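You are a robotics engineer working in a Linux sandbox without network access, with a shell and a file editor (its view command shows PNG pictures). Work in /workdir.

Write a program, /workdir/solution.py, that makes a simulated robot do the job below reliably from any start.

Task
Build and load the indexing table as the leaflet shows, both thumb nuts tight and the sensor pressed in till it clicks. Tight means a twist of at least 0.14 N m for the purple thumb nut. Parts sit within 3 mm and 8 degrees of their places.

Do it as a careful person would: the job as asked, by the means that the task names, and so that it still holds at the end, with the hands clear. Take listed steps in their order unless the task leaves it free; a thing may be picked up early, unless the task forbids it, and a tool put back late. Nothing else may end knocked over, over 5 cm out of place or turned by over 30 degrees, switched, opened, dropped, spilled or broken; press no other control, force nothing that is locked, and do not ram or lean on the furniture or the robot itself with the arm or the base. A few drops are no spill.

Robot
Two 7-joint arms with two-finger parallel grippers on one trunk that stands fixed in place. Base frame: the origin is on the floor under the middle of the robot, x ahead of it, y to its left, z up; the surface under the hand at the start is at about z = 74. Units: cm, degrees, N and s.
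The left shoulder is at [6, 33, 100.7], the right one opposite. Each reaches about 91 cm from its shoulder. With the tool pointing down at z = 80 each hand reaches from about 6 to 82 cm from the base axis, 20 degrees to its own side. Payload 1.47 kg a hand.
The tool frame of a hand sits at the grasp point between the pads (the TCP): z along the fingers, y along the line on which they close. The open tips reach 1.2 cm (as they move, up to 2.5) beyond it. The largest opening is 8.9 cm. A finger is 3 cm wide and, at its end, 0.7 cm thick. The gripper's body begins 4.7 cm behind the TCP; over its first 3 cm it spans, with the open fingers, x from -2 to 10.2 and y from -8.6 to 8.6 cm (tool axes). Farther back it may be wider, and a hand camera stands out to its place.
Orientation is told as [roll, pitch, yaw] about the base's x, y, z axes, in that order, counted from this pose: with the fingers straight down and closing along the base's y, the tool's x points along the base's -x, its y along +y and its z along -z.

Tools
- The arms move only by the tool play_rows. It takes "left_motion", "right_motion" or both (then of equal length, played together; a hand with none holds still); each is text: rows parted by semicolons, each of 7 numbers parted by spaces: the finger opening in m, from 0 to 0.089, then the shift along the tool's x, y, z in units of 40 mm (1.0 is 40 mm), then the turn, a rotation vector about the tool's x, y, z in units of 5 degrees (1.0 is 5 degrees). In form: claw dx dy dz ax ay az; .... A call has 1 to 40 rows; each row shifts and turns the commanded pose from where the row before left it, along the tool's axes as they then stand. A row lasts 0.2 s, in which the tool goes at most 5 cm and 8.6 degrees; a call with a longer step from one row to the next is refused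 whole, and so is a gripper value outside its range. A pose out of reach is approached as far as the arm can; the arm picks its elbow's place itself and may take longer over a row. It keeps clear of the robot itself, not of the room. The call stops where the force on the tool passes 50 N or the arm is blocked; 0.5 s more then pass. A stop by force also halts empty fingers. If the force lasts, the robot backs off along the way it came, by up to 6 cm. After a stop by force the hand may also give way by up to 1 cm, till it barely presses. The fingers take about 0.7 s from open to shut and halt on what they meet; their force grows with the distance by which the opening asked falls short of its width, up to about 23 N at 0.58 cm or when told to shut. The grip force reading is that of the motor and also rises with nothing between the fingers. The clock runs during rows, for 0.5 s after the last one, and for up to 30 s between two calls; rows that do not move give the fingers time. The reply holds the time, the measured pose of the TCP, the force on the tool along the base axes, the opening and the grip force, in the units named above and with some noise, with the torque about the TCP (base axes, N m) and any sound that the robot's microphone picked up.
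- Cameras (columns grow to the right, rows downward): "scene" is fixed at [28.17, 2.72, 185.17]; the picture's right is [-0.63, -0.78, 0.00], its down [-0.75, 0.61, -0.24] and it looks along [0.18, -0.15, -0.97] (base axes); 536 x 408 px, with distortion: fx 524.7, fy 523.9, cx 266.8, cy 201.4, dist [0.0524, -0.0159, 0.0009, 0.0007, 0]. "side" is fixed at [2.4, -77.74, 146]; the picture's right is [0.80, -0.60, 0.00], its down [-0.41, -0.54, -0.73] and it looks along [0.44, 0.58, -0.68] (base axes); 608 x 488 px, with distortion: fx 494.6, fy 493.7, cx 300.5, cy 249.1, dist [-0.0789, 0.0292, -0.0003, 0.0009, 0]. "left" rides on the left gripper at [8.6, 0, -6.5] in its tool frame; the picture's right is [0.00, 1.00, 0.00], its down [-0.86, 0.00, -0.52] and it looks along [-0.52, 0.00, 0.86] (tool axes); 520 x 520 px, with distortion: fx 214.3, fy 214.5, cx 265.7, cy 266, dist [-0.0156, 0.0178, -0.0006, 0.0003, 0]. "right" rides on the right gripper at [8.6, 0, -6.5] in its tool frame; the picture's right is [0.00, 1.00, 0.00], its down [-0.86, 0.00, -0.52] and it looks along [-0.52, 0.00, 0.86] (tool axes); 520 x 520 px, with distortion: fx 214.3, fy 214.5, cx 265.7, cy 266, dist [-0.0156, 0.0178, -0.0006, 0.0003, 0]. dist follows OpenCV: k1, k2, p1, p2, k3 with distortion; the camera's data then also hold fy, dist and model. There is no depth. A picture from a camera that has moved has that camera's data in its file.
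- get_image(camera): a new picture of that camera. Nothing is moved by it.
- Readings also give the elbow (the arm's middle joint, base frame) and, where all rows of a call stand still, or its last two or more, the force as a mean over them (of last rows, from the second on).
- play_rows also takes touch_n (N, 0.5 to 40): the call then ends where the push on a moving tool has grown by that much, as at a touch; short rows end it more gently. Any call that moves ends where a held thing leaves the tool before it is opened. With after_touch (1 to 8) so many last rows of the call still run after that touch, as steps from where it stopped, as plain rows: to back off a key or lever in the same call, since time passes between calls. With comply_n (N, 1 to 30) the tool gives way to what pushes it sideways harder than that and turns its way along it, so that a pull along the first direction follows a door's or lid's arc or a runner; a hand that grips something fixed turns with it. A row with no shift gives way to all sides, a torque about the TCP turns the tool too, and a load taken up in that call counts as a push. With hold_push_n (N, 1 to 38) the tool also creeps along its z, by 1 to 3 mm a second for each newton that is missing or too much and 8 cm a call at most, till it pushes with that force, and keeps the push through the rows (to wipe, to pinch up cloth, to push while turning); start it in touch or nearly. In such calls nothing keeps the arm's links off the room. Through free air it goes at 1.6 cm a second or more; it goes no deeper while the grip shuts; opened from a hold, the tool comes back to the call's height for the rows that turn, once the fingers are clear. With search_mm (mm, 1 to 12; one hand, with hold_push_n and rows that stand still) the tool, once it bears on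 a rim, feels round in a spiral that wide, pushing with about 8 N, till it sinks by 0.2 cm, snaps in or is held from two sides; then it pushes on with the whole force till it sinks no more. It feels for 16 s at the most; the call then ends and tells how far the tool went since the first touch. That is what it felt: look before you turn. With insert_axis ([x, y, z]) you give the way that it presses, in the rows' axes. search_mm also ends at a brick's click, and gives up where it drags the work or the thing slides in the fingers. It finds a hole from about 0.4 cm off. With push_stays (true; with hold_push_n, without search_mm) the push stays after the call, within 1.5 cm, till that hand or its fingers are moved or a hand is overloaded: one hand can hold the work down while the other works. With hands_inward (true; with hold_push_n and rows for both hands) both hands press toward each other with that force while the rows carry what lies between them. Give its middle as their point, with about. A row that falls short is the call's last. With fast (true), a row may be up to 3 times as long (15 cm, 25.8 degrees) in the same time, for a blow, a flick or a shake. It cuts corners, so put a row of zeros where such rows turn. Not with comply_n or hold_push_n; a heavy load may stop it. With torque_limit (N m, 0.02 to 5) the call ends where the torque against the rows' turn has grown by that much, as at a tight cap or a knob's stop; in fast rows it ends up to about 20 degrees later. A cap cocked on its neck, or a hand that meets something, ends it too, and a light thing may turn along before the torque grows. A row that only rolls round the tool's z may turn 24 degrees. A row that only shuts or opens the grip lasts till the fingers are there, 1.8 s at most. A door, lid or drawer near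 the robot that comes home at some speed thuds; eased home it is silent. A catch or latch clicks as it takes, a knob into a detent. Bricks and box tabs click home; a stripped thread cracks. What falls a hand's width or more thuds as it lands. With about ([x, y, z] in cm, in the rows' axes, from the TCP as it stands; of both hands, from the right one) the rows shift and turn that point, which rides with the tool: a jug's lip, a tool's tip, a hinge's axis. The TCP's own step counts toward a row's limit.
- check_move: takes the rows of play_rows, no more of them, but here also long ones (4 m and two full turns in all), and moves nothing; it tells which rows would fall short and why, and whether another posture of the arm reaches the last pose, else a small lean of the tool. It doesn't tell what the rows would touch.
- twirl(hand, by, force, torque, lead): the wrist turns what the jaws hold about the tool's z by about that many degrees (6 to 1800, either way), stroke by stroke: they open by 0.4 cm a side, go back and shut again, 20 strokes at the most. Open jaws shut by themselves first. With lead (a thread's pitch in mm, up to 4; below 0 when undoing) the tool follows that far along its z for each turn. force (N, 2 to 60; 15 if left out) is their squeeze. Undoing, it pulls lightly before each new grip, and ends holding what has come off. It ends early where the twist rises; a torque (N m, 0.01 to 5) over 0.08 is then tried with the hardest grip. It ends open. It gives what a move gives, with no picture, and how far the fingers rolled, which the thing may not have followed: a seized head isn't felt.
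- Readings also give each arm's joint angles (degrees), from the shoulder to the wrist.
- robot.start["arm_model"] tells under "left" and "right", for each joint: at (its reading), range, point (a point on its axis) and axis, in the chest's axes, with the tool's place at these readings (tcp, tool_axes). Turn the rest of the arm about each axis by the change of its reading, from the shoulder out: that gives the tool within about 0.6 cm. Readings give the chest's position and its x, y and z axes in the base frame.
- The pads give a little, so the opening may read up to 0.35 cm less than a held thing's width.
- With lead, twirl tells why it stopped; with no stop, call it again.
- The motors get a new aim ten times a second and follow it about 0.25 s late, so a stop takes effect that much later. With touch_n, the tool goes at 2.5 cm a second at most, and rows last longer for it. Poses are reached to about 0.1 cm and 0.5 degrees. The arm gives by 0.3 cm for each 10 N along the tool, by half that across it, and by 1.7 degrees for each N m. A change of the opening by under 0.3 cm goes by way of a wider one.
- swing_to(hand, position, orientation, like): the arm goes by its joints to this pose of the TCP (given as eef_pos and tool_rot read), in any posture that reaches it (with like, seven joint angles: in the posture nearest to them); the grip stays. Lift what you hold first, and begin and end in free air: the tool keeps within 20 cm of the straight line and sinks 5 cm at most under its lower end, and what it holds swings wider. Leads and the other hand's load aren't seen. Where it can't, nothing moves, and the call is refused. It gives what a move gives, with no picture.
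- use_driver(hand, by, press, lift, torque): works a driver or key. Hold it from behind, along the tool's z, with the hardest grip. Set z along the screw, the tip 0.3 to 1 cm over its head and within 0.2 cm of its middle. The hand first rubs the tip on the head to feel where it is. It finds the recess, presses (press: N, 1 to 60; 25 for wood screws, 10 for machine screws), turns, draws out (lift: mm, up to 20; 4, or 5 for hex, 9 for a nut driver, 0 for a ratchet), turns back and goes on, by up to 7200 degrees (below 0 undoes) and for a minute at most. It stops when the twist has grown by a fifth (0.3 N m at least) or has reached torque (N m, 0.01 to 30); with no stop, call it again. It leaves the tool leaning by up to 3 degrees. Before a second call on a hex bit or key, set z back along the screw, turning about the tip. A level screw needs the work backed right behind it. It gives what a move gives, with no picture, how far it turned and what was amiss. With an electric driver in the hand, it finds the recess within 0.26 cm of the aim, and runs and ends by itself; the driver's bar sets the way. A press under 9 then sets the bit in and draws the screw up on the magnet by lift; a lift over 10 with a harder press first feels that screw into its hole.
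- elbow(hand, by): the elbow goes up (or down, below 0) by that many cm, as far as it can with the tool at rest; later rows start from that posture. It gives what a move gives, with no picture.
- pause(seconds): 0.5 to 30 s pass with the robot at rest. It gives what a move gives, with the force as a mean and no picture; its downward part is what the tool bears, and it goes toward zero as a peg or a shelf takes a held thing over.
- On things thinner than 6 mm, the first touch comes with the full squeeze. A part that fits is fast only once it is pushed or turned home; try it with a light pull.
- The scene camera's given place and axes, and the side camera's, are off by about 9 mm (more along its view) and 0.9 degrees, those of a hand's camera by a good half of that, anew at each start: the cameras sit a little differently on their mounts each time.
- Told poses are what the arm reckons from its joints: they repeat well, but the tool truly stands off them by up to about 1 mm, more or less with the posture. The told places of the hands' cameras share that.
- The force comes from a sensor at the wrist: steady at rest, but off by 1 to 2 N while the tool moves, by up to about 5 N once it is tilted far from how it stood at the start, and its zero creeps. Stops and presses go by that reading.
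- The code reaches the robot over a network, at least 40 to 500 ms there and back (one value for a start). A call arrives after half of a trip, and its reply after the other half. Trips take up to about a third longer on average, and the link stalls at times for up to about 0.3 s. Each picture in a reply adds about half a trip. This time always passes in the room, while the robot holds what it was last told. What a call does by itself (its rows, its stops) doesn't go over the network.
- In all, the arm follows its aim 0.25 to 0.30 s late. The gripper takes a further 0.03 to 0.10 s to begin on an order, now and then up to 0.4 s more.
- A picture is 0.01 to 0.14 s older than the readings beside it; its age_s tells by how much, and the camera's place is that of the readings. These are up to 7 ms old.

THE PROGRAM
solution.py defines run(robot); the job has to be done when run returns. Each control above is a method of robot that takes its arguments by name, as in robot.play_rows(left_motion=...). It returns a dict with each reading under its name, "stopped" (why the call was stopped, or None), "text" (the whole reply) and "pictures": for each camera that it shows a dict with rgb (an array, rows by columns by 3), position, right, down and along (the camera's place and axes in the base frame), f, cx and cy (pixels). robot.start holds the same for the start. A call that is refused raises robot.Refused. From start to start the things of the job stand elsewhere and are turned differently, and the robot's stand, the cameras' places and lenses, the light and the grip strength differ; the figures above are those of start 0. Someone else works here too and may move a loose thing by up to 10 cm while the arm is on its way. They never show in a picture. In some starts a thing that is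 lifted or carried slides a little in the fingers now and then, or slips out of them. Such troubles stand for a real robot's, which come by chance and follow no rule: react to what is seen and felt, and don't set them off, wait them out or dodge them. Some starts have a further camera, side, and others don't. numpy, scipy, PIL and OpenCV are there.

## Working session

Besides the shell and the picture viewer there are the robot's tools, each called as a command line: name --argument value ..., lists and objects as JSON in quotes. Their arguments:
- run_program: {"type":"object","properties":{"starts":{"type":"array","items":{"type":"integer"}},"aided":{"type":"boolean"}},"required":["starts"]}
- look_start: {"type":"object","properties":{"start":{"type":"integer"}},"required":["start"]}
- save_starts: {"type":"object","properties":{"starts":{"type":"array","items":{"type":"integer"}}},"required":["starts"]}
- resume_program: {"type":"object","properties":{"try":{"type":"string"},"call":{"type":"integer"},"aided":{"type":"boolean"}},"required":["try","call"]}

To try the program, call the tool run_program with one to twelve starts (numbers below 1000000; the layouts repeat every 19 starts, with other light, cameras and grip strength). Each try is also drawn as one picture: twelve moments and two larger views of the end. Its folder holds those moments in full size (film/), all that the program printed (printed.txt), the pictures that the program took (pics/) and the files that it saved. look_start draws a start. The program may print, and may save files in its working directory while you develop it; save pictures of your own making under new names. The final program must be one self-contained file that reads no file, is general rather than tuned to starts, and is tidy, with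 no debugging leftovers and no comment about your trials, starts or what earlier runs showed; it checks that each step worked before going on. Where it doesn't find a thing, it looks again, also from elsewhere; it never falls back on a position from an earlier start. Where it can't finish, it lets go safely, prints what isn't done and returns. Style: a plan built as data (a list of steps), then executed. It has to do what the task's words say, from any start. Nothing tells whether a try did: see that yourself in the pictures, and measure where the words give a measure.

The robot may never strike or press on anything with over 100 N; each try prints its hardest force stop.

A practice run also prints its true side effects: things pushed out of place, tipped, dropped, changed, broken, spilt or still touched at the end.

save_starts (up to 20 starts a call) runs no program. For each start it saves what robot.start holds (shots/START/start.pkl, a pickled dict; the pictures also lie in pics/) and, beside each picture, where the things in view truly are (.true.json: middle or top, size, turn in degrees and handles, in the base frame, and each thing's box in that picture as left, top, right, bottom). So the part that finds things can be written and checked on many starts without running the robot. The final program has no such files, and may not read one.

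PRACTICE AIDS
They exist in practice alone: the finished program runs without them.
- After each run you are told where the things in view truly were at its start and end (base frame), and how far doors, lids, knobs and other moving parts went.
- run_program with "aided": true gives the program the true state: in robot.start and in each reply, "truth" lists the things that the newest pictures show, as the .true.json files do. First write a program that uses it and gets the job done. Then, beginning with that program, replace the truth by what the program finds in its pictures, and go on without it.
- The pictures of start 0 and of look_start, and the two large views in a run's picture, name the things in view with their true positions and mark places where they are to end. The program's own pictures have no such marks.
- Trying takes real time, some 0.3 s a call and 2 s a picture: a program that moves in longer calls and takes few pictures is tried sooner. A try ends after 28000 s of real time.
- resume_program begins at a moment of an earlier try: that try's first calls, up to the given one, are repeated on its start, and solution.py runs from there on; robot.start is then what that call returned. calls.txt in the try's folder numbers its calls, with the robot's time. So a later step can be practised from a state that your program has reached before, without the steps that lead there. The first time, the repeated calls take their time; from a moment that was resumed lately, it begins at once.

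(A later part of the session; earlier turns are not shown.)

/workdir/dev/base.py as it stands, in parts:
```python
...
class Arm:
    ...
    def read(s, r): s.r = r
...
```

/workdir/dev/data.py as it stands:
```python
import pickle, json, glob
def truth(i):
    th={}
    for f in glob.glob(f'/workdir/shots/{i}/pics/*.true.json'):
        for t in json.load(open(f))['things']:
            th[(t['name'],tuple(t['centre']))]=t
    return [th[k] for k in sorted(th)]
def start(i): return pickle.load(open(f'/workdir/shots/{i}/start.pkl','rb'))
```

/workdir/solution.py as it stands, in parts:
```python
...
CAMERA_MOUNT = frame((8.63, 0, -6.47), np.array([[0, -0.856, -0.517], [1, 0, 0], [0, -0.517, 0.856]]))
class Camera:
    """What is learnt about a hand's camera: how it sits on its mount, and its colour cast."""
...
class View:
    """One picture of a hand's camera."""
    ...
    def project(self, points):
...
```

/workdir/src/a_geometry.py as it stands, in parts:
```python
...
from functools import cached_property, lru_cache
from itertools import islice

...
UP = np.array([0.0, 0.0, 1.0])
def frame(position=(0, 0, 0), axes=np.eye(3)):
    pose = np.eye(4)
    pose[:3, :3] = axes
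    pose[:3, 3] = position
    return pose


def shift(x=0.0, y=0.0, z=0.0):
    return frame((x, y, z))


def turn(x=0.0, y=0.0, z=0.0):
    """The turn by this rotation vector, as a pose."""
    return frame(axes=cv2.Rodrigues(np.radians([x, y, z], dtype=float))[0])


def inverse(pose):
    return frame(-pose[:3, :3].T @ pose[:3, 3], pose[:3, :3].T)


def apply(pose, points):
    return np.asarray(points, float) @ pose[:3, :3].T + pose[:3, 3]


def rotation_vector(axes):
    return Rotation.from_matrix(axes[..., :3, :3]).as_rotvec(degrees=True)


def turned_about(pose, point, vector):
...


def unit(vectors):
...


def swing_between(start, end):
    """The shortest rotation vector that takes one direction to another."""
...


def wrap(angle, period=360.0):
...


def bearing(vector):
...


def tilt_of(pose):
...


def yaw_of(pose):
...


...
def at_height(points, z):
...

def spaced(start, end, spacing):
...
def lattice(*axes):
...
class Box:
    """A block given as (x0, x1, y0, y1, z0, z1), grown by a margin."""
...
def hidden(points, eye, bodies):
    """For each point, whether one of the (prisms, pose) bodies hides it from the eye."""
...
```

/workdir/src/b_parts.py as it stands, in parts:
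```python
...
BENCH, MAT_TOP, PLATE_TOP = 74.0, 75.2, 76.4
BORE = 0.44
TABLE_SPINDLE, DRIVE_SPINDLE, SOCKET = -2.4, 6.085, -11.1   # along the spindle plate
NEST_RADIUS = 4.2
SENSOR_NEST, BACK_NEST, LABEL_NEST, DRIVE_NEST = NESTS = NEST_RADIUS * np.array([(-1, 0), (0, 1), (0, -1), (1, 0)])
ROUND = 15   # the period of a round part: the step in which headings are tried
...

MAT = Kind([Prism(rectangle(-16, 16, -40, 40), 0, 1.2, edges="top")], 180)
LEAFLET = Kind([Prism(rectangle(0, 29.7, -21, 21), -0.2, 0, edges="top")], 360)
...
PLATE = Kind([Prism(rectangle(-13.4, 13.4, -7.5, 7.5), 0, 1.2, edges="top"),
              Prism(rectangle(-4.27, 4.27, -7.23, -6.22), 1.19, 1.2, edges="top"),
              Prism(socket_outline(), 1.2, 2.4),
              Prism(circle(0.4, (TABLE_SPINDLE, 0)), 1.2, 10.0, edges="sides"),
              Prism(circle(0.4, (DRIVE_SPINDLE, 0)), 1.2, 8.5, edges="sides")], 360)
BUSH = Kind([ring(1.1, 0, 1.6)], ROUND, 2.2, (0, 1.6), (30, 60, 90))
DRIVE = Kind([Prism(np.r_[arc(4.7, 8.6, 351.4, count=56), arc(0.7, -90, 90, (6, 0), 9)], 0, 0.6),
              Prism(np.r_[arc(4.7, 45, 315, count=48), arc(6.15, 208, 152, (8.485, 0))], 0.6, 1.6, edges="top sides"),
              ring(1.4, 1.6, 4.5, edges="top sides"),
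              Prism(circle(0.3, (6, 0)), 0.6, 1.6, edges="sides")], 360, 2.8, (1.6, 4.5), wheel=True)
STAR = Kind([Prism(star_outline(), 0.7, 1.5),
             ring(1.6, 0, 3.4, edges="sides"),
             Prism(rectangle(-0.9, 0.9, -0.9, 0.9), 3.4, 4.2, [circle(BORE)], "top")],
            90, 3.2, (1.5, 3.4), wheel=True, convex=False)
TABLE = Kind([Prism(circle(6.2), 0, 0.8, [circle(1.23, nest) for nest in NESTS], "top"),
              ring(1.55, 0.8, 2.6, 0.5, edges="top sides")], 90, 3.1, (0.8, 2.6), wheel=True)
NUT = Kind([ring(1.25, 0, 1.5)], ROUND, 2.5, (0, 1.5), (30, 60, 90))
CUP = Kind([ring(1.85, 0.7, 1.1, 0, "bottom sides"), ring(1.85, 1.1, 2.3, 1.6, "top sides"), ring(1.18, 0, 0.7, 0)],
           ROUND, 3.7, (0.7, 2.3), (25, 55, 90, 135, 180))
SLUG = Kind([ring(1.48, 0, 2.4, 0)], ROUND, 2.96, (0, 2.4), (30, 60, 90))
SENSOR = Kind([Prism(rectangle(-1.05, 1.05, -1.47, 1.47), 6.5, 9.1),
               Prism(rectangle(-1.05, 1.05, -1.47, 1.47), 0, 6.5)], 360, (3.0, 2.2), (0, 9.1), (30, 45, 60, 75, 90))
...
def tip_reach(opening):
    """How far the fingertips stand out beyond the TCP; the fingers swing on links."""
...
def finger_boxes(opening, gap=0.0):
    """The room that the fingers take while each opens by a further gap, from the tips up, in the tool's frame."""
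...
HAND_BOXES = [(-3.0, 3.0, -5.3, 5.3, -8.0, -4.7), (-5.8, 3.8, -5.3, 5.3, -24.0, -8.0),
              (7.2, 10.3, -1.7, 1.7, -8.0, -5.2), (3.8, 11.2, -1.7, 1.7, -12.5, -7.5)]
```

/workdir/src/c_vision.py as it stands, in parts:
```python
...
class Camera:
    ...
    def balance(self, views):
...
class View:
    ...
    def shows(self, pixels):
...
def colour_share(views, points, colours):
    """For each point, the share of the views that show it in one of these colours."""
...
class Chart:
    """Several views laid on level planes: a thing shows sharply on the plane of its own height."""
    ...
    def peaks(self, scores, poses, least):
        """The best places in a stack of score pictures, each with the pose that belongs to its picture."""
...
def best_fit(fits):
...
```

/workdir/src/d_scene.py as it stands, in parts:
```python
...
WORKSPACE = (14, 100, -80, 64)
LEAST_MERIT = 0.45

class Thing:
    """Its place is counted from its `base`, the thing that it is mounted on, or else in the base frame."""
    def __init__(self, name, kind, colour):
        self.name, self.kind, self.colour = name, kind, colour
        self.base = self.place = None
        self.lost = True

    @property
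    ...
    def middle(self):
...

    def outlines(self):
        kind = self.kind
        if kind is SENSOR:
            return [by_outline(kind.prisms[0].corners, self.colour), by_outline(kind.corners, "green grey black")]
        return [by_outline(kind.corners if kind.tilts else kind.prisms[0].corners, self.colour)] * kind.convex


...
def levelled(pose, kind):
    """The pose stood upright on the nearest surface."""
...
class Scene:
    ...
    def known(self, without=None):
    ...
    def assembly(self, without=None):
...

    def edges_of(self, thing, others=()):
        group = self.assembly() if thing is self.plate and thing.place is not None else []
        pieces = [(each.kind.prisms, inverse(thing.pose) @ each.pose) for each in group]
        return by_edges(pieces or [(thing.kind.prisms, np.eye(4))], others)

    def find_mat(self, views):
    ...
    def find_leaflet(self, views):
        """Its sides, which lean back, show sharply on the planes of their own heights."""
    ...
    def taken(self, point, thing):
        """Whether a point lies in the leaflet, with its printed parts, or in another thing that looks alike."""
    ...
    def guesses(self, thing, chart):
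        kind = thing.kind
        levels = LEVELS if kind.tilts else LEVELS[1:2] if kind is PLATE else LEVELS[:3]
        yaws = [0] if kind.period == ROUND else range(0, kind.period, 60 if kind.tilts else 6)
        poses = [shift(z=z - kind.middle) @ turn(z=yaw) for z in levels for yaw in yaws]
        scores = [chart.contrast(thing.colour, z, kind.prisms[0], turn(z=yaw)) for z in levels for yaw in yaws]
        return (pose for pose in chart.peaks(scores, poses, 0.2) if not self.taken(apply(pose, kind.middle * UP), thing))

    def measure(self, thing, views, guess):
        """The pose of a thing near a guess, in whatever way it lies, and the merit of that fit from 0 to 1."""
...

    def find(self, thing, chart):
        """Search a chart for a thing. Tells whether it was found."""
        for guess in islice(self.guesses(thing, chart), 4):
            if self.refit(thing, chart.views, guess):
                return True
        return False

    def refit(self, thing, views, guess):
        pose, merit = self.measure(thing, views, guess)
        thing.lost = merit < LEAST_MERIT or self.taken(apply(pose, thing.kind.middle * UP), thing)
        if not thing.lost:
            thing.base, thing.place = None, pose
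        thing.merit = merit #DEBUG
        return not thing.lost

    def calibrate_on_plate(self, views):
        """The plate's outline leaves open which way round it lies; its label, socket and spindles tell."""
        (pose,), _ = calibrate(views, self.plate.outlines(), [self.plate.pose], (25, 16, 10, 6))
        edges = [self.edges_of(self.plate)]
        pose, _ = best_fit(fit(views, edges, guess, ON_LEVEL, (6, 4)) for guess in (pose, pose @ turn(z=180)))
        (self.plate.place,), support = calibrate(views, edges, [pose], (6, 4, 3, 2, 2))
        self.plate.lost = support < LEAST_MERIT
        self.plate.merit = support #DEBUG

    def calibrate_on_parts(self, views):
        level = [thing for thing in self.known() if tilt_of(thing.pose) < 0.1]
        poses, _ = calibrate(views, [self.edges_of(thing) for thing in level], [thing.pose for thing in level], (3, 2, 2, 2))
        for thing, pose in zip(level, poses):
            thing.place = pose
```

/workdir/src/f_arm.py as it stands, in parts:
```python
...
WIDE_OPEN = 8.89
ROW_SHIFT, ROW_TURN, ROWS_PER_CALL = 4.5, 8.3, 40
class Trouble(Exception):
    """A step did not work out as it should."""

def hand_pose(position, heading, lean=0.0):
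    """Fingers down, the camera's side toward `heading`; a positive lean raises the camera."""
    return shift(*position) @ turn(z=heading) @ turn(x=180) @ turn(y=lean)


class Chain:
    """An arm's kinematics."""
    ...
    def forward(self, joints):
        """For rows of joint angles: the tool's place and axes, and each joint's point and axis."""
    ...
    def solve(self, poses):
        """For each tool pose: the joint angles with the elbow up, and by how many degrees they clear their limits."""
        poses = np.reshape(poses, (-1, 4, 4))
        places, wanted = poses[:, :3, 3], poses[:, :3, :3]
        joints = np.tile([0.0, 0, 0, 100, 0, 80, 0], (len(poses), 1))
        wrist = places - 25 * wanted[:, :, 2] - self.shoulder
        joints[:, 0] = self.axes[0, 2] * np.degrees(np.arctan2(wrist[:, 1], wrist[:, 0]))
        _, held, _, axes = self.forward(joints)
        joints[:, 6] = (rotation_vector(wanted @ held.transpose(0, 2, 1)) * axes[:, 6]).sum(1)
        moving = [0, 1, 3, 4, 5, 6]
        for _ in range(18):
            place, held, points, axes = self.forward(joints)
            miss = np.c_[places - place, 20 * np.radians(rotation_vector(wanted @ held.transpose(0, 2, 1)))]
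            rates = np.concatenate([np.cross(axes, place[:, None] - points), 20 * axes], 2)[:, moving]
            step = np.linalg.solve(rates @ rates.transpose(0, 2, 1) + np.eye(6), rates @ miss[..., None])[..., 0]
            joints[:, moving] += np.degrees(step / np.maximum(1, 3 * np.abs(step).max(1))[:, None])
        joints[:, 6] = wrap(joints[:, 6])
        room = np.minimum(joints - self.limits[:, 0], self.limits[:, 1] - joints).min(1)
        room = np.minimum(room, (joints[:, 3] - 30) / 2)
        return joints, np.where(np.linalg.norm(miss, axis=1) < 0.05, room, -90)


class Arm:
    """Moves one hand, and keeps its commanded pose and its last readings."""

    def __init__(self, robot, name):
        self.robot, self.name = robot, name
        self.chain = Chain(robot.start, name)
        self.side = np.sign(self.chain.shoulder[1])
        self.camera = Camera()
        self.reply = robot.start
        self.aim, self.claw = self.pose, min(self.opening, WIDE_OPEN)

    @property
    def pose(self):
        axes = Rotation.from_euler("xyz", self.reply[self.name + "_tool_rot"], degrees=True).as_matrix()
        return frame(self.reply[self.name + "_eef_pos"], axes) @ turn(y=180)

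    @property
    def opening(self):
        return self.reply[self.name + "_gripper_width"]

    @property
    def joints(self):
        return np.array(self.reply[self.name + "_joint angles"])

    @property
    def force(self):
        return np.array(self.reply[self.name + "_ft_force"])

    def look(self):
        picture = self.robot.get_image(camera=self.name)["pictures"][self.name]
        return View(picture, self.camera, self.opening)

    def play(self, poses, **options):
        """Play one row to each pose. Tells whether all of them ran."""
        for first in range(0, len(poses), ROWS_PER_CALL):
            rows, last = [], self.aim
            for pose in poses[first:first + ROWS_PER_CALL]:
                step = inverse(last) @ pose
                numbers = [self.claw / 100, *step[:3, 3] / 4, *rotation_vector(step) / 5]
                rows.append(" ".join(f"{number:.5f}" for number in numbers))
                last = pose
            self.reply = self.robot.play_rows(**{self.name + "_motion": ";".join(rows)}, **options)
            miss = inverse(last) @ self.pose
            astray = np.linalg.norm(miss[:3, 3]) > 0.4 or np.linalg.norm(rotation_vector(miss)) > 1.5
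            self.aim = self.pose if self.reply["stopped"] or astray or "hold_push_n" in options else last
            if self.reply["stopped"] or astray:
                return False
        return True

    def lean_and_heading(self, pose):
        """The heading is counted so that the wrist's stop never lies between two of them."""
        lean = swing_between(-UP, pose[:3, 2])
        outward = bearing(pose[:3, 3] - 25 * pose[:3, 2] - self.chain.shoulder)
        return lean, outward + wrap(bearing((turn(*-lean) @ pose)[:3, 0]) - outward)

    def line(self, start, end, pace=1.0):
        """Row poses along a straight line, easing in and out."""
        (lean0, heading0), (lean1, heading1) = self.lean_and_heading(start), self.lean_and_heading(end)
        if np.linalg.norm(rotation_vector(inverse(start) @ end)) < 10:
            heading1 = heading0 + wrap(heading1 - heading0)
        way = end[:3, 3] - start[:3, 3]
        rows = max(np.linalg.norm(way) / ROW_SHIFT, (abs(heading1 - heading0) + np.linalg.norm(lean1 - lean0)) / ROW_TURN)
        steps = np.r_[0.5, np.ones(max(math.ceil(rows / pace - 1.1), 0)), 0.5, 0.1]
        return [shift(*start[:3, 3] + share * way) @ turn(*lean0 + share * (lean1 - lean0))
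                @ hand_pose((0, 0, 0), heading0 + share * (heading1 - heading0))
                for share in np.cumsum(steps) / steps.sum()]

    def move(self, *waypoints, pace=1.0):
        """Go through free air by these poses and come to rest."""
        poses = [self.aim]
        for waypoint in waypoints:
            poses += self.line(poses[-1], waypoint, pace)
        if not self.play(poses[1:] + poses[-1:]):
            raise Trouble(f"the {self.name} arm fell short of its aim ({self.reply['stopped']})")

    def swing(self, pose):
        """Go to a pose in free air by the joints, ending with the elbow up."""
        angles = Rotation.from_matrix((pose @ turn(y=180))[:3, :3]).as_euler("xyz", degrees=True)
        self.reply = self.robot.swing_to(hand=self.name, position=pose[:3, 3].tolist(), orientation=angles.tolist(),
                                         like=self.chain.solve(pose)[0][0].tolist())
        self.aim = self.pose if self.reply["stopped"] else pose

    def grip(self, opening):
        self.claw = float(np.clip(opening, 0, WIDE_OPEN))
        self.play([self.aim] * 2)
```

```bash
cd /workdir/dev; python t.py 0 8 14 | cut -c1-150
```

```text
0 mat [ 48.43 -11.99  74.  ] 0.18248622908806136 leaf [ 73.54 -12.14  74.  ] -0.14554303069491287 0.6770360469818115
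(array([ 0.2, -0.1,  0. ]), 0.0, 0, -180.0) 0.9457132816314697
(array([ 0.06,  0.01, -0.  ]), 5.923737265872572e-05, 0, 0.08446090159020514) 0.7568479976652909 [(array([0.37, 0.13, 0.41]), array([ 0.06,  0.4 , -0.
0 mat [ 48.36 -12.01  74.  ] 0.07927802588973315 leaf [ 73.22 -11.7   74.  ] -0.06108316658047558 2.266275644302368
   orange drive wheel8 True 0.76 [-0.09  0.02  0.05] 0.0 0 0.31 5.7
   round table plate12 True 0.85 [ 0.17 -0.16  0.  ] 0.0 0 0.45 6.4
   white star wheel14 True 0.79 [-0.04  0.03 -0.  ] 0.0 0 -0.22 7.1
   blue nest cup1 True 0.73 [0.15 0.08 0.12] 39.4 38 0 9.7
   blue nest cup2 True 0.6 [ 0.14 -0.08  0.05] 0.0 0 0 10.4
   blue nest cup3 True 0.77 [ 0.05 -0.01  0.05] 0.0 0 0 11.3
   blue nest cup4 True 0.74 [ 0.07 -0.06  0.05] 0.0 0 0 12.0
   green-headed sensor7 True 0.71 [ 0.21 -0.15 -0.05] 0.0 0 0.2 14.1
   black test slug0 True 0.56 [ 0.12 -0.21 -0.05] 88.47 90 0 14.9
   red test slug11 True 0.89 [ 0.09 -0.15  0.  ] 0.0 0 0 15.7
   yellow test slug15 True 0.83 [ 0.09 -0.12  0.  ] 0.0 0 0 16.4
   purple thumb nut9 True 0.61 [-0.07  0.06  0.05] 0.0 0 0 17.2
   purple thumb nut10 True 0.63 [-0.    0.06  0.05] 0.0 0 0 17.8
   brass bush5 True 0.75 [ 0.11  0.05 -0.  ] 0.0 0 0 18.3
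   brass bush6 True 0.48 [-0.03  0.03  0.  ] 0.0 0 0 18.8
(array([ 0.06,  0.01, -0.  ]), 5.923737265872572e-05, 0, 0.11384613296425528) [(array([0.35, 0.12, 0.43]), array([ 0.03,  0.45, -0.36])), (array([-0.2Traceback (most recent call last):
  File "/workdir/dev/t.py", line 7, in <module>
    for c in cams.values(): c.balance([v for v in W['survey'] if v.camera is c])
                            ~~~~~~~~~^^^^^^^^^^^^^^^^^^^^^^^^^^^^^^^^^^^^^^^^^^^
  File "/workdir/src/c_vision.py", line 28, in balance
    pixels = np.concatenate([view.smooth[::3, ::3].reshape(-1, 3) for view in views])
ValueError: need at least one array to concatenate
```

View /tmp/a.png

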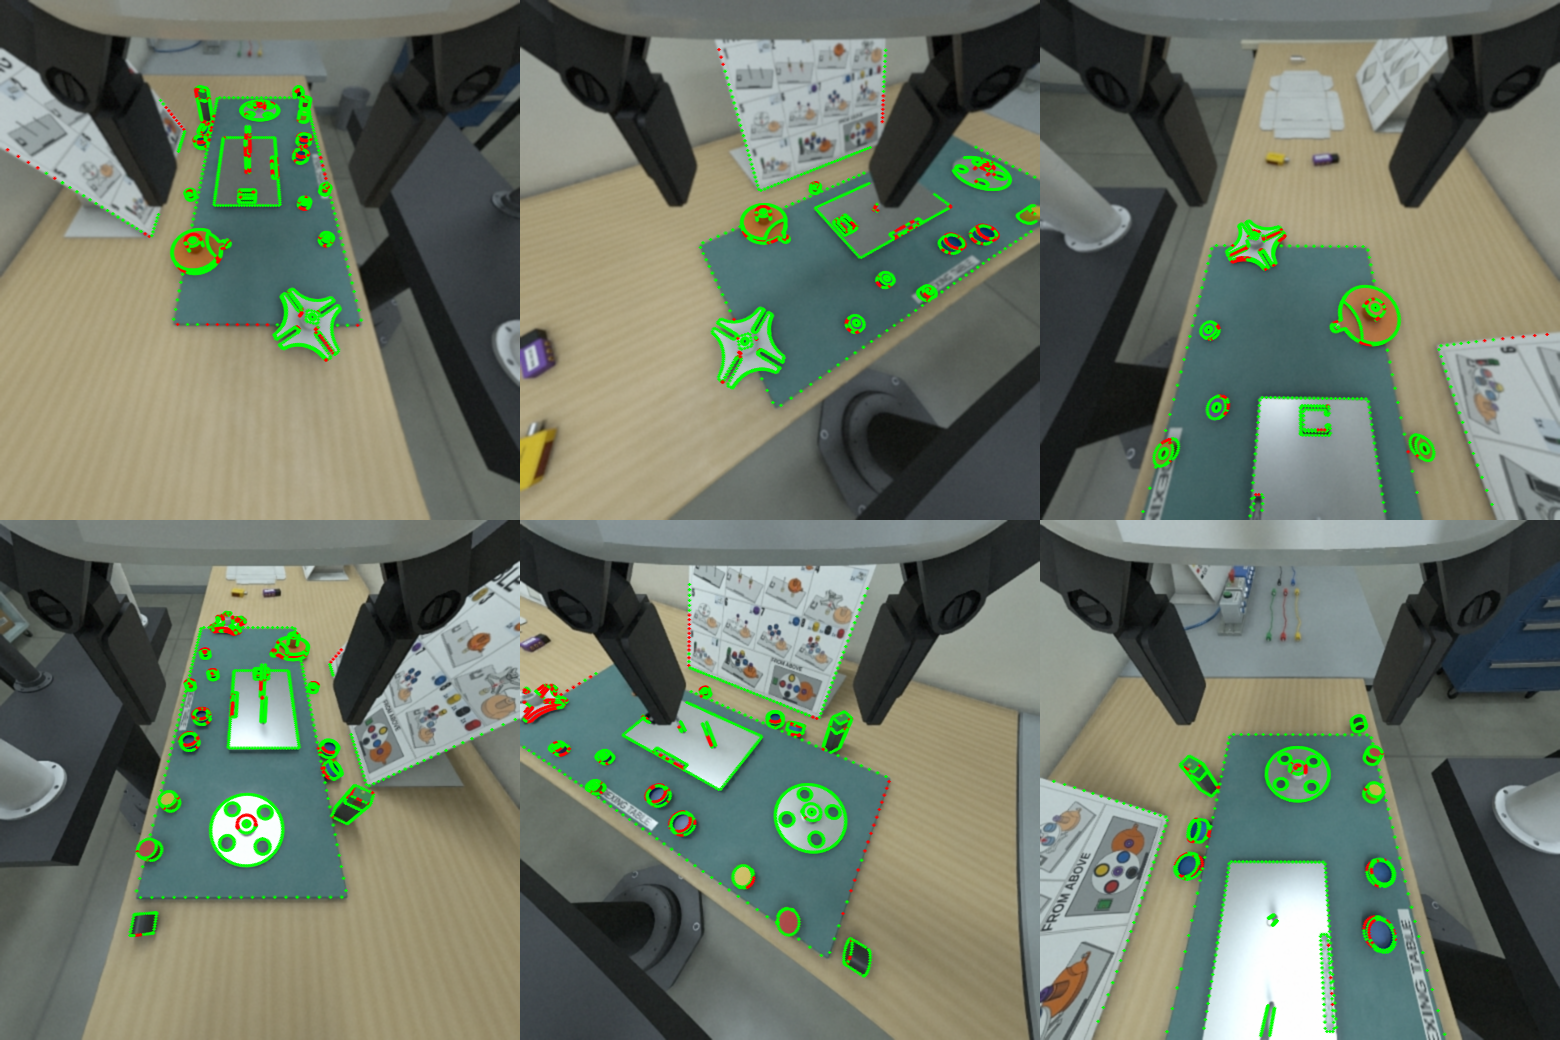

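```bash
cd /workdir; sed -i 's/rectangle(-16, 16, -40, 40)/rectangle(-15.9, 15.9, -39.8, 39.8)/' src/b_parts.py; git -C . status >/dev/null 2>&1; mv src/f_arm.py src/e_arm.py; python - <<'E'
s=open('src/e_arm.py').read()
s=s.replace("        room = np.minimum(room, (joints[:, 3] - 30) / 2)\n","        room = np.min([room, (joints[:, 3] - 25) / 2, 120 - np.abs(joints[:, 4]), 165 - np.abs(joints[:, 6])], 0)\n")
s=s[:s.index("class Arm:")]+'''class Arm:
    """Moves one hand, and keeps its commanded pose (`aim`) and its last readings."""

    def __init__(self, robot, name):
        self.robot, self.name = robot, name
        self.chain, self.camera = Chain(robot.start, name), Camera()
        self.side = np.sign(self.chain.shoulder[1])
        self.ready = hand_pose((45, 12 * self.side, 104), -20 * self.side)
        self.parked = hand_pose((25, 60 * self.side, 108), 55 * self.side)
        self.reply, self.heard = robot.start, ""
        self.aim, self.claw = self.pose, min(self.opening, WIDE_OPEN)

    @property
    def pose(self):
        axes = Rotation.from_euler("xyz", self.reply[self.name + "_tool_rot"], degrees=True).as_matrix()
        return frame(self.reply[self.name + "_eef_pos"], axes) @ turn(y=180)

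    @property
    def opening(self):
        return self.reply[self.name + "_gripper_width"]

    @property
    def joints(self):
        return np.array(self.reply[self.name + "_joint angles"])

    @property
    def twist(self):
        """The torque on the tool about its own axis."""
        return self.reply[self.name + "_torque"] @ self.pose[:3, 2]

    def look(self):
        picture = self.robot.get_image(camera=self.name)["pictures"][self.name]
        return View(picture, self.camera, self.opening)

    def call(self, control, **arguments):
        try:
            self.reply = control(**arguments)
        except self.robot.Refused as refusal:
            raise Trouble(f"the robot refused a move: {refusal}") from refusal
        self.heard += str(self.reply.get("heard", ""))

    def near(self, pose, distance, angle):
        miss = inverse(pose) @ self.pose
        return np.linalg.norm(miss[:3, 3]) < distance and np.linalg.norm(rotation_vector(miss)) < angle

    def play(self, poses, **options):
        """Play one row to each pose. Gives the reason why that stopped, if it did."""
        for first in range(0, len(poses), ROWS_PER_CALL):
            path = [self.aim, *poses[first:first + ROWS_PER_CALL]]
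            steps = [inverse(before) @ after for before, after in zip(path, path[1:])]
            rows = [[self.claw / 100, *step[:3, 3] / 4, *rotation_vector(step) / 5] for step in steps]
            motion = ";".join(" ".join(f"{number:.5f}" for number in row) for row in rows)
            self.call(self.robot.play_rows, **{self.name + "_motion": motion}, **options)
            stopped = self.reply["stopped"]
            self.aim = self.pose if stopped or "hold_push_n" in options else path[-1]
            if stopped:
                return stopped
        return None

    def lean_and_heading(self, pose):
        """The heading is counted so that the wrist's stop never lies between two of them."""
        lean = swing_between(-UP, pose[:3, 2])
        outward = bearing(pose[:3, 3] - 25 * pose[:3, 2] - self.chain.shoulder)
        return lean, outward + wrap(bearing((turn(*-lean) @ pose)[:3, 0]) - outward)

    def line(self, start, end, pace=1.0):
        """Row poses along a straight line, easing in and out."""
        (lean0, heading0), (lean1, heading1) = self.lean_and_heading(start), self.lean_and_heading(end)
        if np.linalg.norm(rotation_vector(inverse(start) @ end)) < 10:
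            heading1 = heading0 + wrap(heading1 - heading0)
        way = end[:3, 3] - start[:3, 3]
        rows = max(np.linalg.norm(way) / ROW_SHIFT, (abs(heading1 - heading0) + np.linalg.norm(lean1 - lean0)) / ROW_TURN)
        steps = np.r_[0.5, np.ones(max(math.ceil(rows / pace - 1.1), 0)), 0.5, 0.1] if rows > 0.002 else np.ones(1)
        return [shift(*start[:3, 3] + share * way) @ turn(*lean0 + share * (lean1 - lean0))
                @ hand_pose((0, 0, 0), heading0 + share * (heading1 - heading0))
                for share in np.cumsum(steps) / steps.sum()]

    def path(self, waypoints, pace=1.0):
        return [pose for start, end in zip(waypoints, waypoints[1:]) for pose in self.line(start, end, pace)]

    def move(self, *waypoints, pace=1.0):
        """Go through free air by these poses and come to rest."""
        end = waypoints[-1]
        stopped = self.play(self.path([self.aim, *waypoints, end], pace))
        if not stopped and not self.near(end, 0.25, 0.7):
            self.aim = self.pose
            stopped = self.play(self.path([self.aim, end, end], pace))
        if stopped or not self.near(end, 0.5, 2):
            self.aim = self.pose
            raise Trouble(stopped or f"the {self.name} arm fell short of its aim")

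    def feel(self, end, force, stride=0.4):
        """Shift the tool straight to a pose's place, or till it touches something. Tells whether it did."""
        start, way = self.aim, end[:3, 3] - self.aim[:3, 3]
        stopped = self.play([shift(*step) @ start for step in [*spaced(0 * way, way, stride)[1:], way, way]], touch_n=force)
        if stopped and "left the tool" in stopped:
            raise Trouble(stopped)
        if stopped and "measured" not in stopped:
            self.aim = shift(*unit(way) * (unit(way) @ (self.pose - start)[:3, 3])) @ start
        return bool(stopped)

    def swing(self, pose):
        """Go to a pose in free air by the joints, ending with the elbow up."""
        angles = Rotation.from_matrix((pose @ turn(y=180))[:3, :3]).as_euler("xyz", degrees=True)
        self.call(self.robot.swing_to, hand=self.name, position=pose[:3, 3].tolist(), orientation=angles.tolist(),
                  like=self.chain.solve(pose)[0][0].tolist())
        self.aim = self.pose if self.reply["stopped"] else pose

    def grip(self, opening):
        self.claw = float(np.clip(opening, 0, WIDE_OPEN))
        self.play([self.aim] * 2)

    def twirl(self, by, torque, lead):
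        """Screw on what lies between the jaws. Tells whether the twist rose to that torque."""
        self.call(self.robot.twirl, hand=self.name, by=by, force=20, torque=torque, lead=lead)
        self.aim, self.claw = self.pose, self.opening
        return "rose" in (self.reply["stopped"] or "")
'''
open('src/e_arm.py','w').write(s)

s=open('src/d_scene.py').read()
a=s.index("    def find(self, thing, chart):"); b=s.index("    def calibrate_on_plate")
s=s[:a]+'''    def find(self, thing, chart):
        """Search a chart for a thing, first where it was last. Tells whether it was found."""
        fits = [(None, LEAST_MERIT)]
        for guess in chain([] if thing.lost else [thing.pose], islice(self.guesses(thing, chart), 3)):
            pose, merit = self.measure(thing, chart.views, guess)
            if not self.taken(apply(pose, thing.kind.middle * UP), thing):
                fits.append((pose, merit))
            if best_fit(fits)[1] > SURE_MERIT:
                break
        pose, merit = best_fit(fits)
        thing.lost = pose is None
        thing.merit = [round(each[1], 2) for each in fits[1:]] #DEBUG
        if not thing.lost:
            thing.base, thing.place = None, pose
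        return not thing.lost

    def review(self, chart):
        """Notice the loose things that are no longer where they were, and search the chart for all that are lost."""
        for thing in self.loose():
            views = [view for view in chart.views if self.in_sight(thing, view)]
            top = thing.kind.prisms[0]
            points = apply(thing.pose, at_height(0.6 * top.outline, top.z1))
            thing.lost = len(views) > 1 and colour_share(views, points, thing.colour).mean() < 0.15
        for thing in sorted(self.things.values(), key=lambda each: -each.kind.radius):
            if thing.lost and thing is not self.plate:
                self.find(thing, chart)

    def in_sight(self, thing, view):
        return (np.linalg.norm(view.eye - thing.middle) < 40 and view.shows(view.project(thing.middle))
                and not hidden(thing.middle[None], view.eye, [other.body for other in self.known(thing)])[0])

'''+s[b:]
s=s.replace("LEAST_MERIT = 0.45","LEAST_MERIT, SURE_MERIT = 0.42, 0.62")
s=s.replace('''    def edges_of(self''','''    def loose(self):
        return [thing for thing in self.known() if thing not in self.assembly()]

    def obstacles(self, without=None):
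        return [thing.body for thing in [self.mat, self.leaflet, *self.known(without)] if not thing.lost]

    def edges_of(self''')
s=s.replace('''        return (pose for pose in chart.peaks(scores, poses, 0.2) if not self.taken(apply(pose, kind.middle * UP), thing))''','''        for pose in chart.peaks(scores, poses, 0.2):
            if not self.taken(apply(pose, kind.middle * UP), thing):
                yield pose''')
open('src/d_scene.py','w').write(s)
E
sed -i 's/^from itertools import islice/from itertools import chain, islice, product/' src/a_geometry.py
cat > src/f_planning.py <<'E'


# ---------------------------------------------------------------- planning moves

SAFE_HEIGHT = 86.8   # above everything on the bench but the leaflet
ROBOT_FRONT = 14.0
FITS = np.array([(0.9, 0.6, 0.0), (0.6, 0.3, 0.7), (0.35, 0.15, 2.5)])   # the open fingers' gap, their margin, cost
BODY_SKIN = np.concatenate([Box(box).skin(2.0) for box in HAND_BOXES])
WRIST_SKIN = 6 * unit(Box((-1, 1) * 3).skin(0.7))

Stop = namedtuple("Stop", "tool gap lift")   # where a hand takes or leaves a thing; it may stay higher by `lift`
Move = namedtuple("Move", "cost thing arm width grasp pick place final")
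Target = namedtuple("Target", "goals may_lift rise final")


@lru_cache(None)
def finger_skin(opening, gap):
    spacings = [0.4] * 2 + [0.6] * 2 + [1.2] * 6
    return np.concatenate([Box(box).skin(spacing) for box, spacing in zip(finger_boxes(opening, gap), spacings)])


def carried(tools, points):
    """Where points that ride on the tool are, for each tool pose."""
    tools = np.asarray(tools)
    return points @ tools[:, :3, :3].transpose(0, 2, 1) + tools[:, None, :3, 3]


def backed_off(tools, distance):
    """The tool drawn back as nearly straight up as its pads allow."""
    moved = np.array(tools)
    moved[..., :3, 3] += distance * unit(UP - moved[..., 2:3, 1] * moved[..., :3, 1])
    return moved


def lean_costs(tools):
    ahead = np.degrees(np.arctan2(tools[:, 2, 0], -tools[:, 2, 2]))
    aside = np.degrees(np.arcsin(np.clip(tools[:, 2, 1], -1, 1)))
    return np.where((-46 < ahead) & (ahead < 62) & (np.abs(aside) < 25), (ahead / 35) ** 2 + (aside / 12) ** 2, np.inf)


@lru_cache(None)
def holds(kind):
    """The ways to hold a kind of thing, the surest first: a cost, the width, and the tool's pose for each heading."""
    low, high = kind.band
    axis = np.outer(spaced(low, high, 0.05), UP)
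    heights = np.arange(high - 1.3, low + 1, -1.5) if high - low > 4 else [(low + high) / 2]
    pitches = range(-30, 31, 15) if kind.wheel else range(-165, 181, 15)
    found = []
    for height, pitch, aside, depth in product(heights, pitches, (0, -0.5, 0.5, -1, 1), np.arange(-0.55, 1.5, 0.15)):
        tips = hand_pose((0, 0, height), 0, pitch) @ shift(aside, 0, depth)
        x, _, z = apply(inverse(tips), axis).T
        bite = min(0.05 * np.clip(np.minimum((1.6 - np.abs(x)) / 0.6, -z / 1.2), 0, 1).sum(), 2.2)
        on_flange = kind.wheel and apply(tips, [(-1.6, 0, 0), (1.6, 0, 0)])[:, 2].min() < low + 0.25
        if bite > 0.15 and z.min() > -5 and not on_flange:
            lever = abs((height - (low + high) / 2) * math.sin(math.radians(pitch)))
            cost = 0.6 / bite + 0.6 * abs(aside) + 0.3 * lever + abs(pitch) / 90
            step = 180 if len(kind.widths) > 1 else ROUND
            found += [(cost, width, headings(90 * side, step) @ tips @ shift(z=-tip_reach(width)))
                      for side, width in enumerate(kind.widths)]
    return sorted(found, key=lambda hold: hold[0])


@lru_cache(None)
def headings(first, step):
    return np.array([turn(z=angle) for angle in range(first, first + 360, step)])


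class Relief:
    """The height of whatever stands at each place."""

    CELL, CORNER, CELLS = 0.15, np.array([-5.0, -90.0]), np.array([800, 1200])

    def __init__(self, bodies):
        self.heights = np.full(self.CELLS, BENCH, np.float32)
        for prisms, pose in bodies:
            points = apply(pose, np.concatenate([prism.skin for prism in prisms]))
            np.maximum.at(self.heights, self.cells(points), np.float32(points[:, 2]))
        self.widened = {}

    def cells(self, points):
        cells = np.clip((points[..., :2] - self.CORNER) / self.CELL, 0, self.CELLS - 1).astype(int)
        return cells[..., 0], cells[..., 1]

    def grown(self, margin):
        if margin not in self.widened:
            size = 2 * round(margin / self.CELL) + 1
            self.widened[margin] = cv2.dilate(self.heights, cv2.getStructuringElement(cv2.MORPH_ELLIPSE, (size, size)))
        return self.widened[margin]

    def headroom(self, points, margin):
        """For each row of points: how far they stay above everything within the margin."""
        return (points[..., 2] - self.grown(margin)[self.cells(points)]).min(-1)

    def body_room(self, tools):
        points = carried(tools, BODY_SKIN)
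        return np.where(points[..., 0].min(1) > ROBOT_FRONT, self.headroom(points, 1.2) - 0.6, -np.inf)

    def arm_costs(self, arm, tools):
        """How awkward each tool pose is for an arm; infinite where it is out of reach."""
        joints, room = arm.chain.solve(tools)
        wrists = arm.chain.forward(joints)[2][:, 5:6]
        return np.where((room > 3) & (self.headroom(wrists + WRIST_SKIN, 1.2) > 0), np.maximum(28 - room, 0) / 10, np.inf)

    def rate(self, tools, costs, width, may_lift, ceiling):
        """Add to the costs of tool poses how tightly the hand fits there. Also gives each pose's gap and lift."""
        costs, gaps, lifts = np.where(costs < ceiling, costs, np.inf), np.zeros(len(tools)), np.zeros(len(tools))
        worth = np.isfinite(costs)
        if worth.any():
            chosen = tools[worth]
            body = self.body_room(chosen)
            on_the_way = [chosen] + [backed_off(chosen, 2)] * bool(np.abs(chosen[:, 2, 1]).max() > 0.05)
            needed = -np.array([np.min([0 * body, body] + [self.headroom(carried(each, finger_skin(width, gap)), margin) - 0.2
                                                           for each in on_the_way], 0) for gap, margin, _ in FITS])
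            penalties = np.where(needed <= may_lift, FITS[:, 2:] + 1.5 * needed / max(may_lift, 0.1), np.inf)
            best = penalties.argmin(0)
            costs[worth] += penalties.min(0)
            gaps[worth], lifts[worth] = FITS[best, 0], needed[best, np.arange(len(best))]
        return np.where(costs < ceiling, costs, np.inf), gaps, lifts

    def reach(self, arm, tools, costs, rise):
        """Add to the costs of tool poses what it takes to reach them from `rise` higher up."""
        costs, worth = costs.copy(), np.isfinite(costs)
        if worth.any():
            costs[worth] += self.arm_costs(arm, np.r_[tools[worth], backed_off(tools[worth], rise)]).reshape(2, -1).max(0)
        return costs

    def free_spots(self, arms, radius):
        """A few roomy places on the mat that both arms reach."""
        heights = self.grown(0.3)[::3, ::3]
        places = self.CORNER + 3 * self.CELL * np.moveaxis(np.indices(heights.shape), 0, -1)
        room, footing = (3 * self.CELL * cv2.distanceTransform(np.uint8(free), cv2.DIST_L2, 3)
                         for free in (heights < MAT_TOP + 0.3, np.abs(heights - MAT_TOP) < 0.3))
        stretch = np.max([np.abs(np.linalg.norm(places - arm.chain.shoulder[:2], axis=2) - 48) for arm in arms], 0)
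        merit = np.minimum(room - radius, 7) + np.minimum(footing - radius, 4) - np.maximum(stretch - 12, 0) / 2
        merit[footing < radius + 1] = -np.inf
        spots = []
        while len(spots) < 3 and np.isfinite(merit.max()):
            spots.append(places[np.unravel_index(merit.argmax(), merit.shape)])
            merit[np.linalg.norm(places - spots[-1], axis=2) < 8] = -np.inf
        return spots


def seat_target(kind, seat, entry):
    """A thing's seat, in each of the turns that look alike."""
    def goals(grasp):
        lean = 180 - tilt_of(grasp)
        allowed = lean < (3 if kind is NUT else 32) and (kind is not NUT or np.linalg.norm(grasp[:2, 3]) < 0.4)
        return seat @ headings(0, kind.period), np.full(360 // kind.period, (lean / 20) ** 2 if allowed else np.inf)
    return Target(goals, 2.6 if kind is BUSH else 0.1, entry + 2, True)


def rest_target(kind, spots, tilts):
    """Free spots where a thing is let go in one of these tilts; from a small one it settles upright."""
    def goals(grasp):
        poses, costs = [np.zeros((0, 4, 4))], []
        for (rank, spot), tilt in product(enumerate(spots), tilts):
            attitude = turn(y=tilt) @ turn(z=90 - bearing(grasp[:3, 1])) @ shift(z=-kind.height / 2)
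            poses.append(shift(*spot, MAT_TOP - apply(attitude, kind.corners)[:, 2].min()) @ headings(0, 30) @ attitude)
            costs += [0.4 * rank + (wrap(tilt, 90) / 25) ** 2] * 12
        return np.concatenate(poses), np.array(costs)
    return Target(goals, 0.6 if kind.period == ROUND else 0.1, 4, False)


def cheapest_move(thing, target, relief, arms, ways, ceiling, in_hand):
    """The best way, if any costs less than the ceiling, to bring a thing to a target. The first arm is preferred."""
    best = None
    for cost, width, grasps in ways:
        tools = thing.pose @ grasps
        costs, gaps = cost + lean_costs(tools), np.zeros(len(tools))
        if costs.min() >= ceiling:
            continue
        goals, goal_costs = target.goals(grasps[0])
        least = (goal_costs + lean_costs(goals @ grasps[0])).min(initial=np.inf)
        if not in_hand:
            costs, gaps, _ = relief.rate(tools, costs, width, 0, ceiling - least)
        for rank, arm in enumerate(arms):
            picks = costs if in_hand else relief.reach(arm, tools, costs, 4) + 0.7 * rank
            alike = thing.kind.period == ROUND or not target.final
            for pick in np.argsort(picks)[:1 if alike else None]:
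                if picks[pick] + least >= ceiling:
                    break
                goals, goal_costs = target.goals(grasps[pick])
                ends = goals @ grasps[pick]
                totals, end_gaps, lifts = relief.rate(ends, picks[pick] + goal_costs + lean_costs(ends), width,
                                                      target.may_lift, ceiling)
                totals = relief.reach(arm, ends, totals, target.rise)
                end = totals.argmin()
                if totals[end] < ceiling:
                    best = Move(totals[end], thing, arm, width, grasps[pick], Stop(tools[pick], gaps[pick], 0),
                                Stop(ends[end], end_gaps[end], lifts[end]), target.final)
                    ceiling = 0.93 * best.cost
    return best


def plan_move(thing, seat, relief, arms, hold=None):
    """Bring a thing to its seat, or failing that stand it up on a free spot, or at least lay it down there."""
    kind, best = thing.kind, None
    options = [(0, seat)] if seat else []
    settling = (0, -15, 15, -30, 30) if kind.period == ROUND else (0,)
    options.append((5, rest_target(kind, relief.free_spots(arms, kind.radius), settling)))
    if kind.tilts and tilt_of(thing.pose) > 25:
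        options.append((12, rest_target(kind, relief.free_spots(arms, kind.height / 2), (-90, 90))))
    for surcharge, target in options:
        move = cheapest_move(thing, target, relief, arms, [hold] if hold else holds(kind),
                             (best.cost if best else 40) - surcharge, hold is not None)
        best = move._replace(cost=move.cost + surcharge) if move else best
    return best


def route(arm, end, relief, skin):
    """Waypoints over the top of everything to a pose at or above the end. `skin` covers the fingers and their load."""
    def raised(pose, extra):
        pose = shift(z=max(SAFE_HEIGHT + extra - apply(pose, np.r_[skin, BODY_SKIN])[:, 2].min(), 0)) @ pose
        inward = unit((arm.chain.shoulder - pose[:3, 3]) * (1, 1, 0))
        nearer = np.array([shift(*distance * inward) @ pose for distance in (0, 1.5, 3, 6, 10)])
        return nearer[np.argmax(arm.chain.solve(nearer)[1] > 1)]

    def upright(pose, position, extra):
        return raised(hand_pose((*position[:2], pose[2, 3]), arm.lean_and_heading(pose)[1]), extra)

    for extra in (0, 2, 5, 9, 15):
        first, last = raised(arm.aim, extra), raised(end, extra)
        for vias in ([], [upright(first, first[:3, 3], extra), upright(last, last[:3, 3], extra)],
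                     [shift(z=max(first[2, 3], last[2, 3]) + 2 - arm.ready[2, 3]) @ arm.ready],
                     [upright(first, arm.ready[:3, 3], extra), upright(last, arm.ready[:3, 3], extra)]):
            poses = np.array(arm.path([first, *vias, last]))
            joints, room = arm.chain.solve(poses)
            points = carried(poses, skin)
            if (room.min() > min(0, room[0] - 1) and np.abs(np.diff(joints, axis=0)).max(initial=0) < 45
                    and points[..., 2].min() > SAFE_HEIGHT - 0.3
                    and min(relief.headroom(points, 1.2).min(), relief.body_room(poses).min()) > 0.5):
                return [first, *vias, last]
    raise Trouble(f"the {arm.name} arm has no free way")


def viewpoint(arm, target, relief, bodies, earlier, distance, heading, lean):
    """A tool pose, near this heading and lean, that shows the target from another side than the earlier views."""
    choices = lattice(np.arange(-180, 180, 30), np.unique([lean, 0, 25]), (0.05, 0.35, 0.65), (-0.45, 0, 0.45), (0, 5, 13))
    tools = np.array([hand_pose(target, heading + turned, leaned) @ shift(*-CAMERA_MOUNT[:3, 3])
                      @ shift(*(distance + farther) * np.array([ahead, aside, -1]))
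                      for turned, leaned, ahead, aside, farther in choices])
    eyes = (tools @ CAMERA_MOUNT)[:, :3, 3]
    sights = unit(eyes - target)
    costs = np.abs(choices - (0, lean, 0.35, 0, 0)) @ (1 / 100, 1 / 15, 0.5, 0.5, 0.15) + relief.arm_costs(arm, tools)
    for view in earlier:
        costs += np.maximum(42 - np.degrees(np.arccos(np.clip(sights @ unit(view.eye - target), -1, 1))), 0) / 8
    fingers = carried(tools, finger_skin(WIDE_OPEN, 0))
    room = np.min([relief.body_room(tools) - 1, relief.headroom(fingers, 1.2) - 1, fingers[..., 2].min(1) - SAFE_HEIGHT], 0)
    costs = np.where(room > 0, costs + 10 * np.maximum(0.75 - sights[:, 2], 0), np.inf)
    if not np.isfinite(costs.min()):
        raise Trouble(f"the {arm.name} hand cannot look there")
    return tools[min(np.argsort(costs)[:20], key=lambda index: costs[index] + 4 * hidden(target[None], eyes[index], bodies)[0])]
E
cat > src/g_job.py <<'E'


# ---------------------------------------------------------------- the plan

# Each step puts one part `onto` another, at a `place` in that one's frame. From `entry` above its seat on,
# the part is guided by a spindle or a hole. `fasten` names what has to be done to it there.
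Step = namedtuple("Step", "name kind colour onto place entry fasten", defaults=[None])
PLAN = [
    Step("bush on the tall spindle", BUSH, "yellow", "spindle plate", (TABLE_SPINDLE, 0, 1.2), 8.8),
    Step("bush on the short spindle", BUSH, "yellow", "spindle plate", (DRIVE_SPINDLE, 0, 1.2), 7.3),
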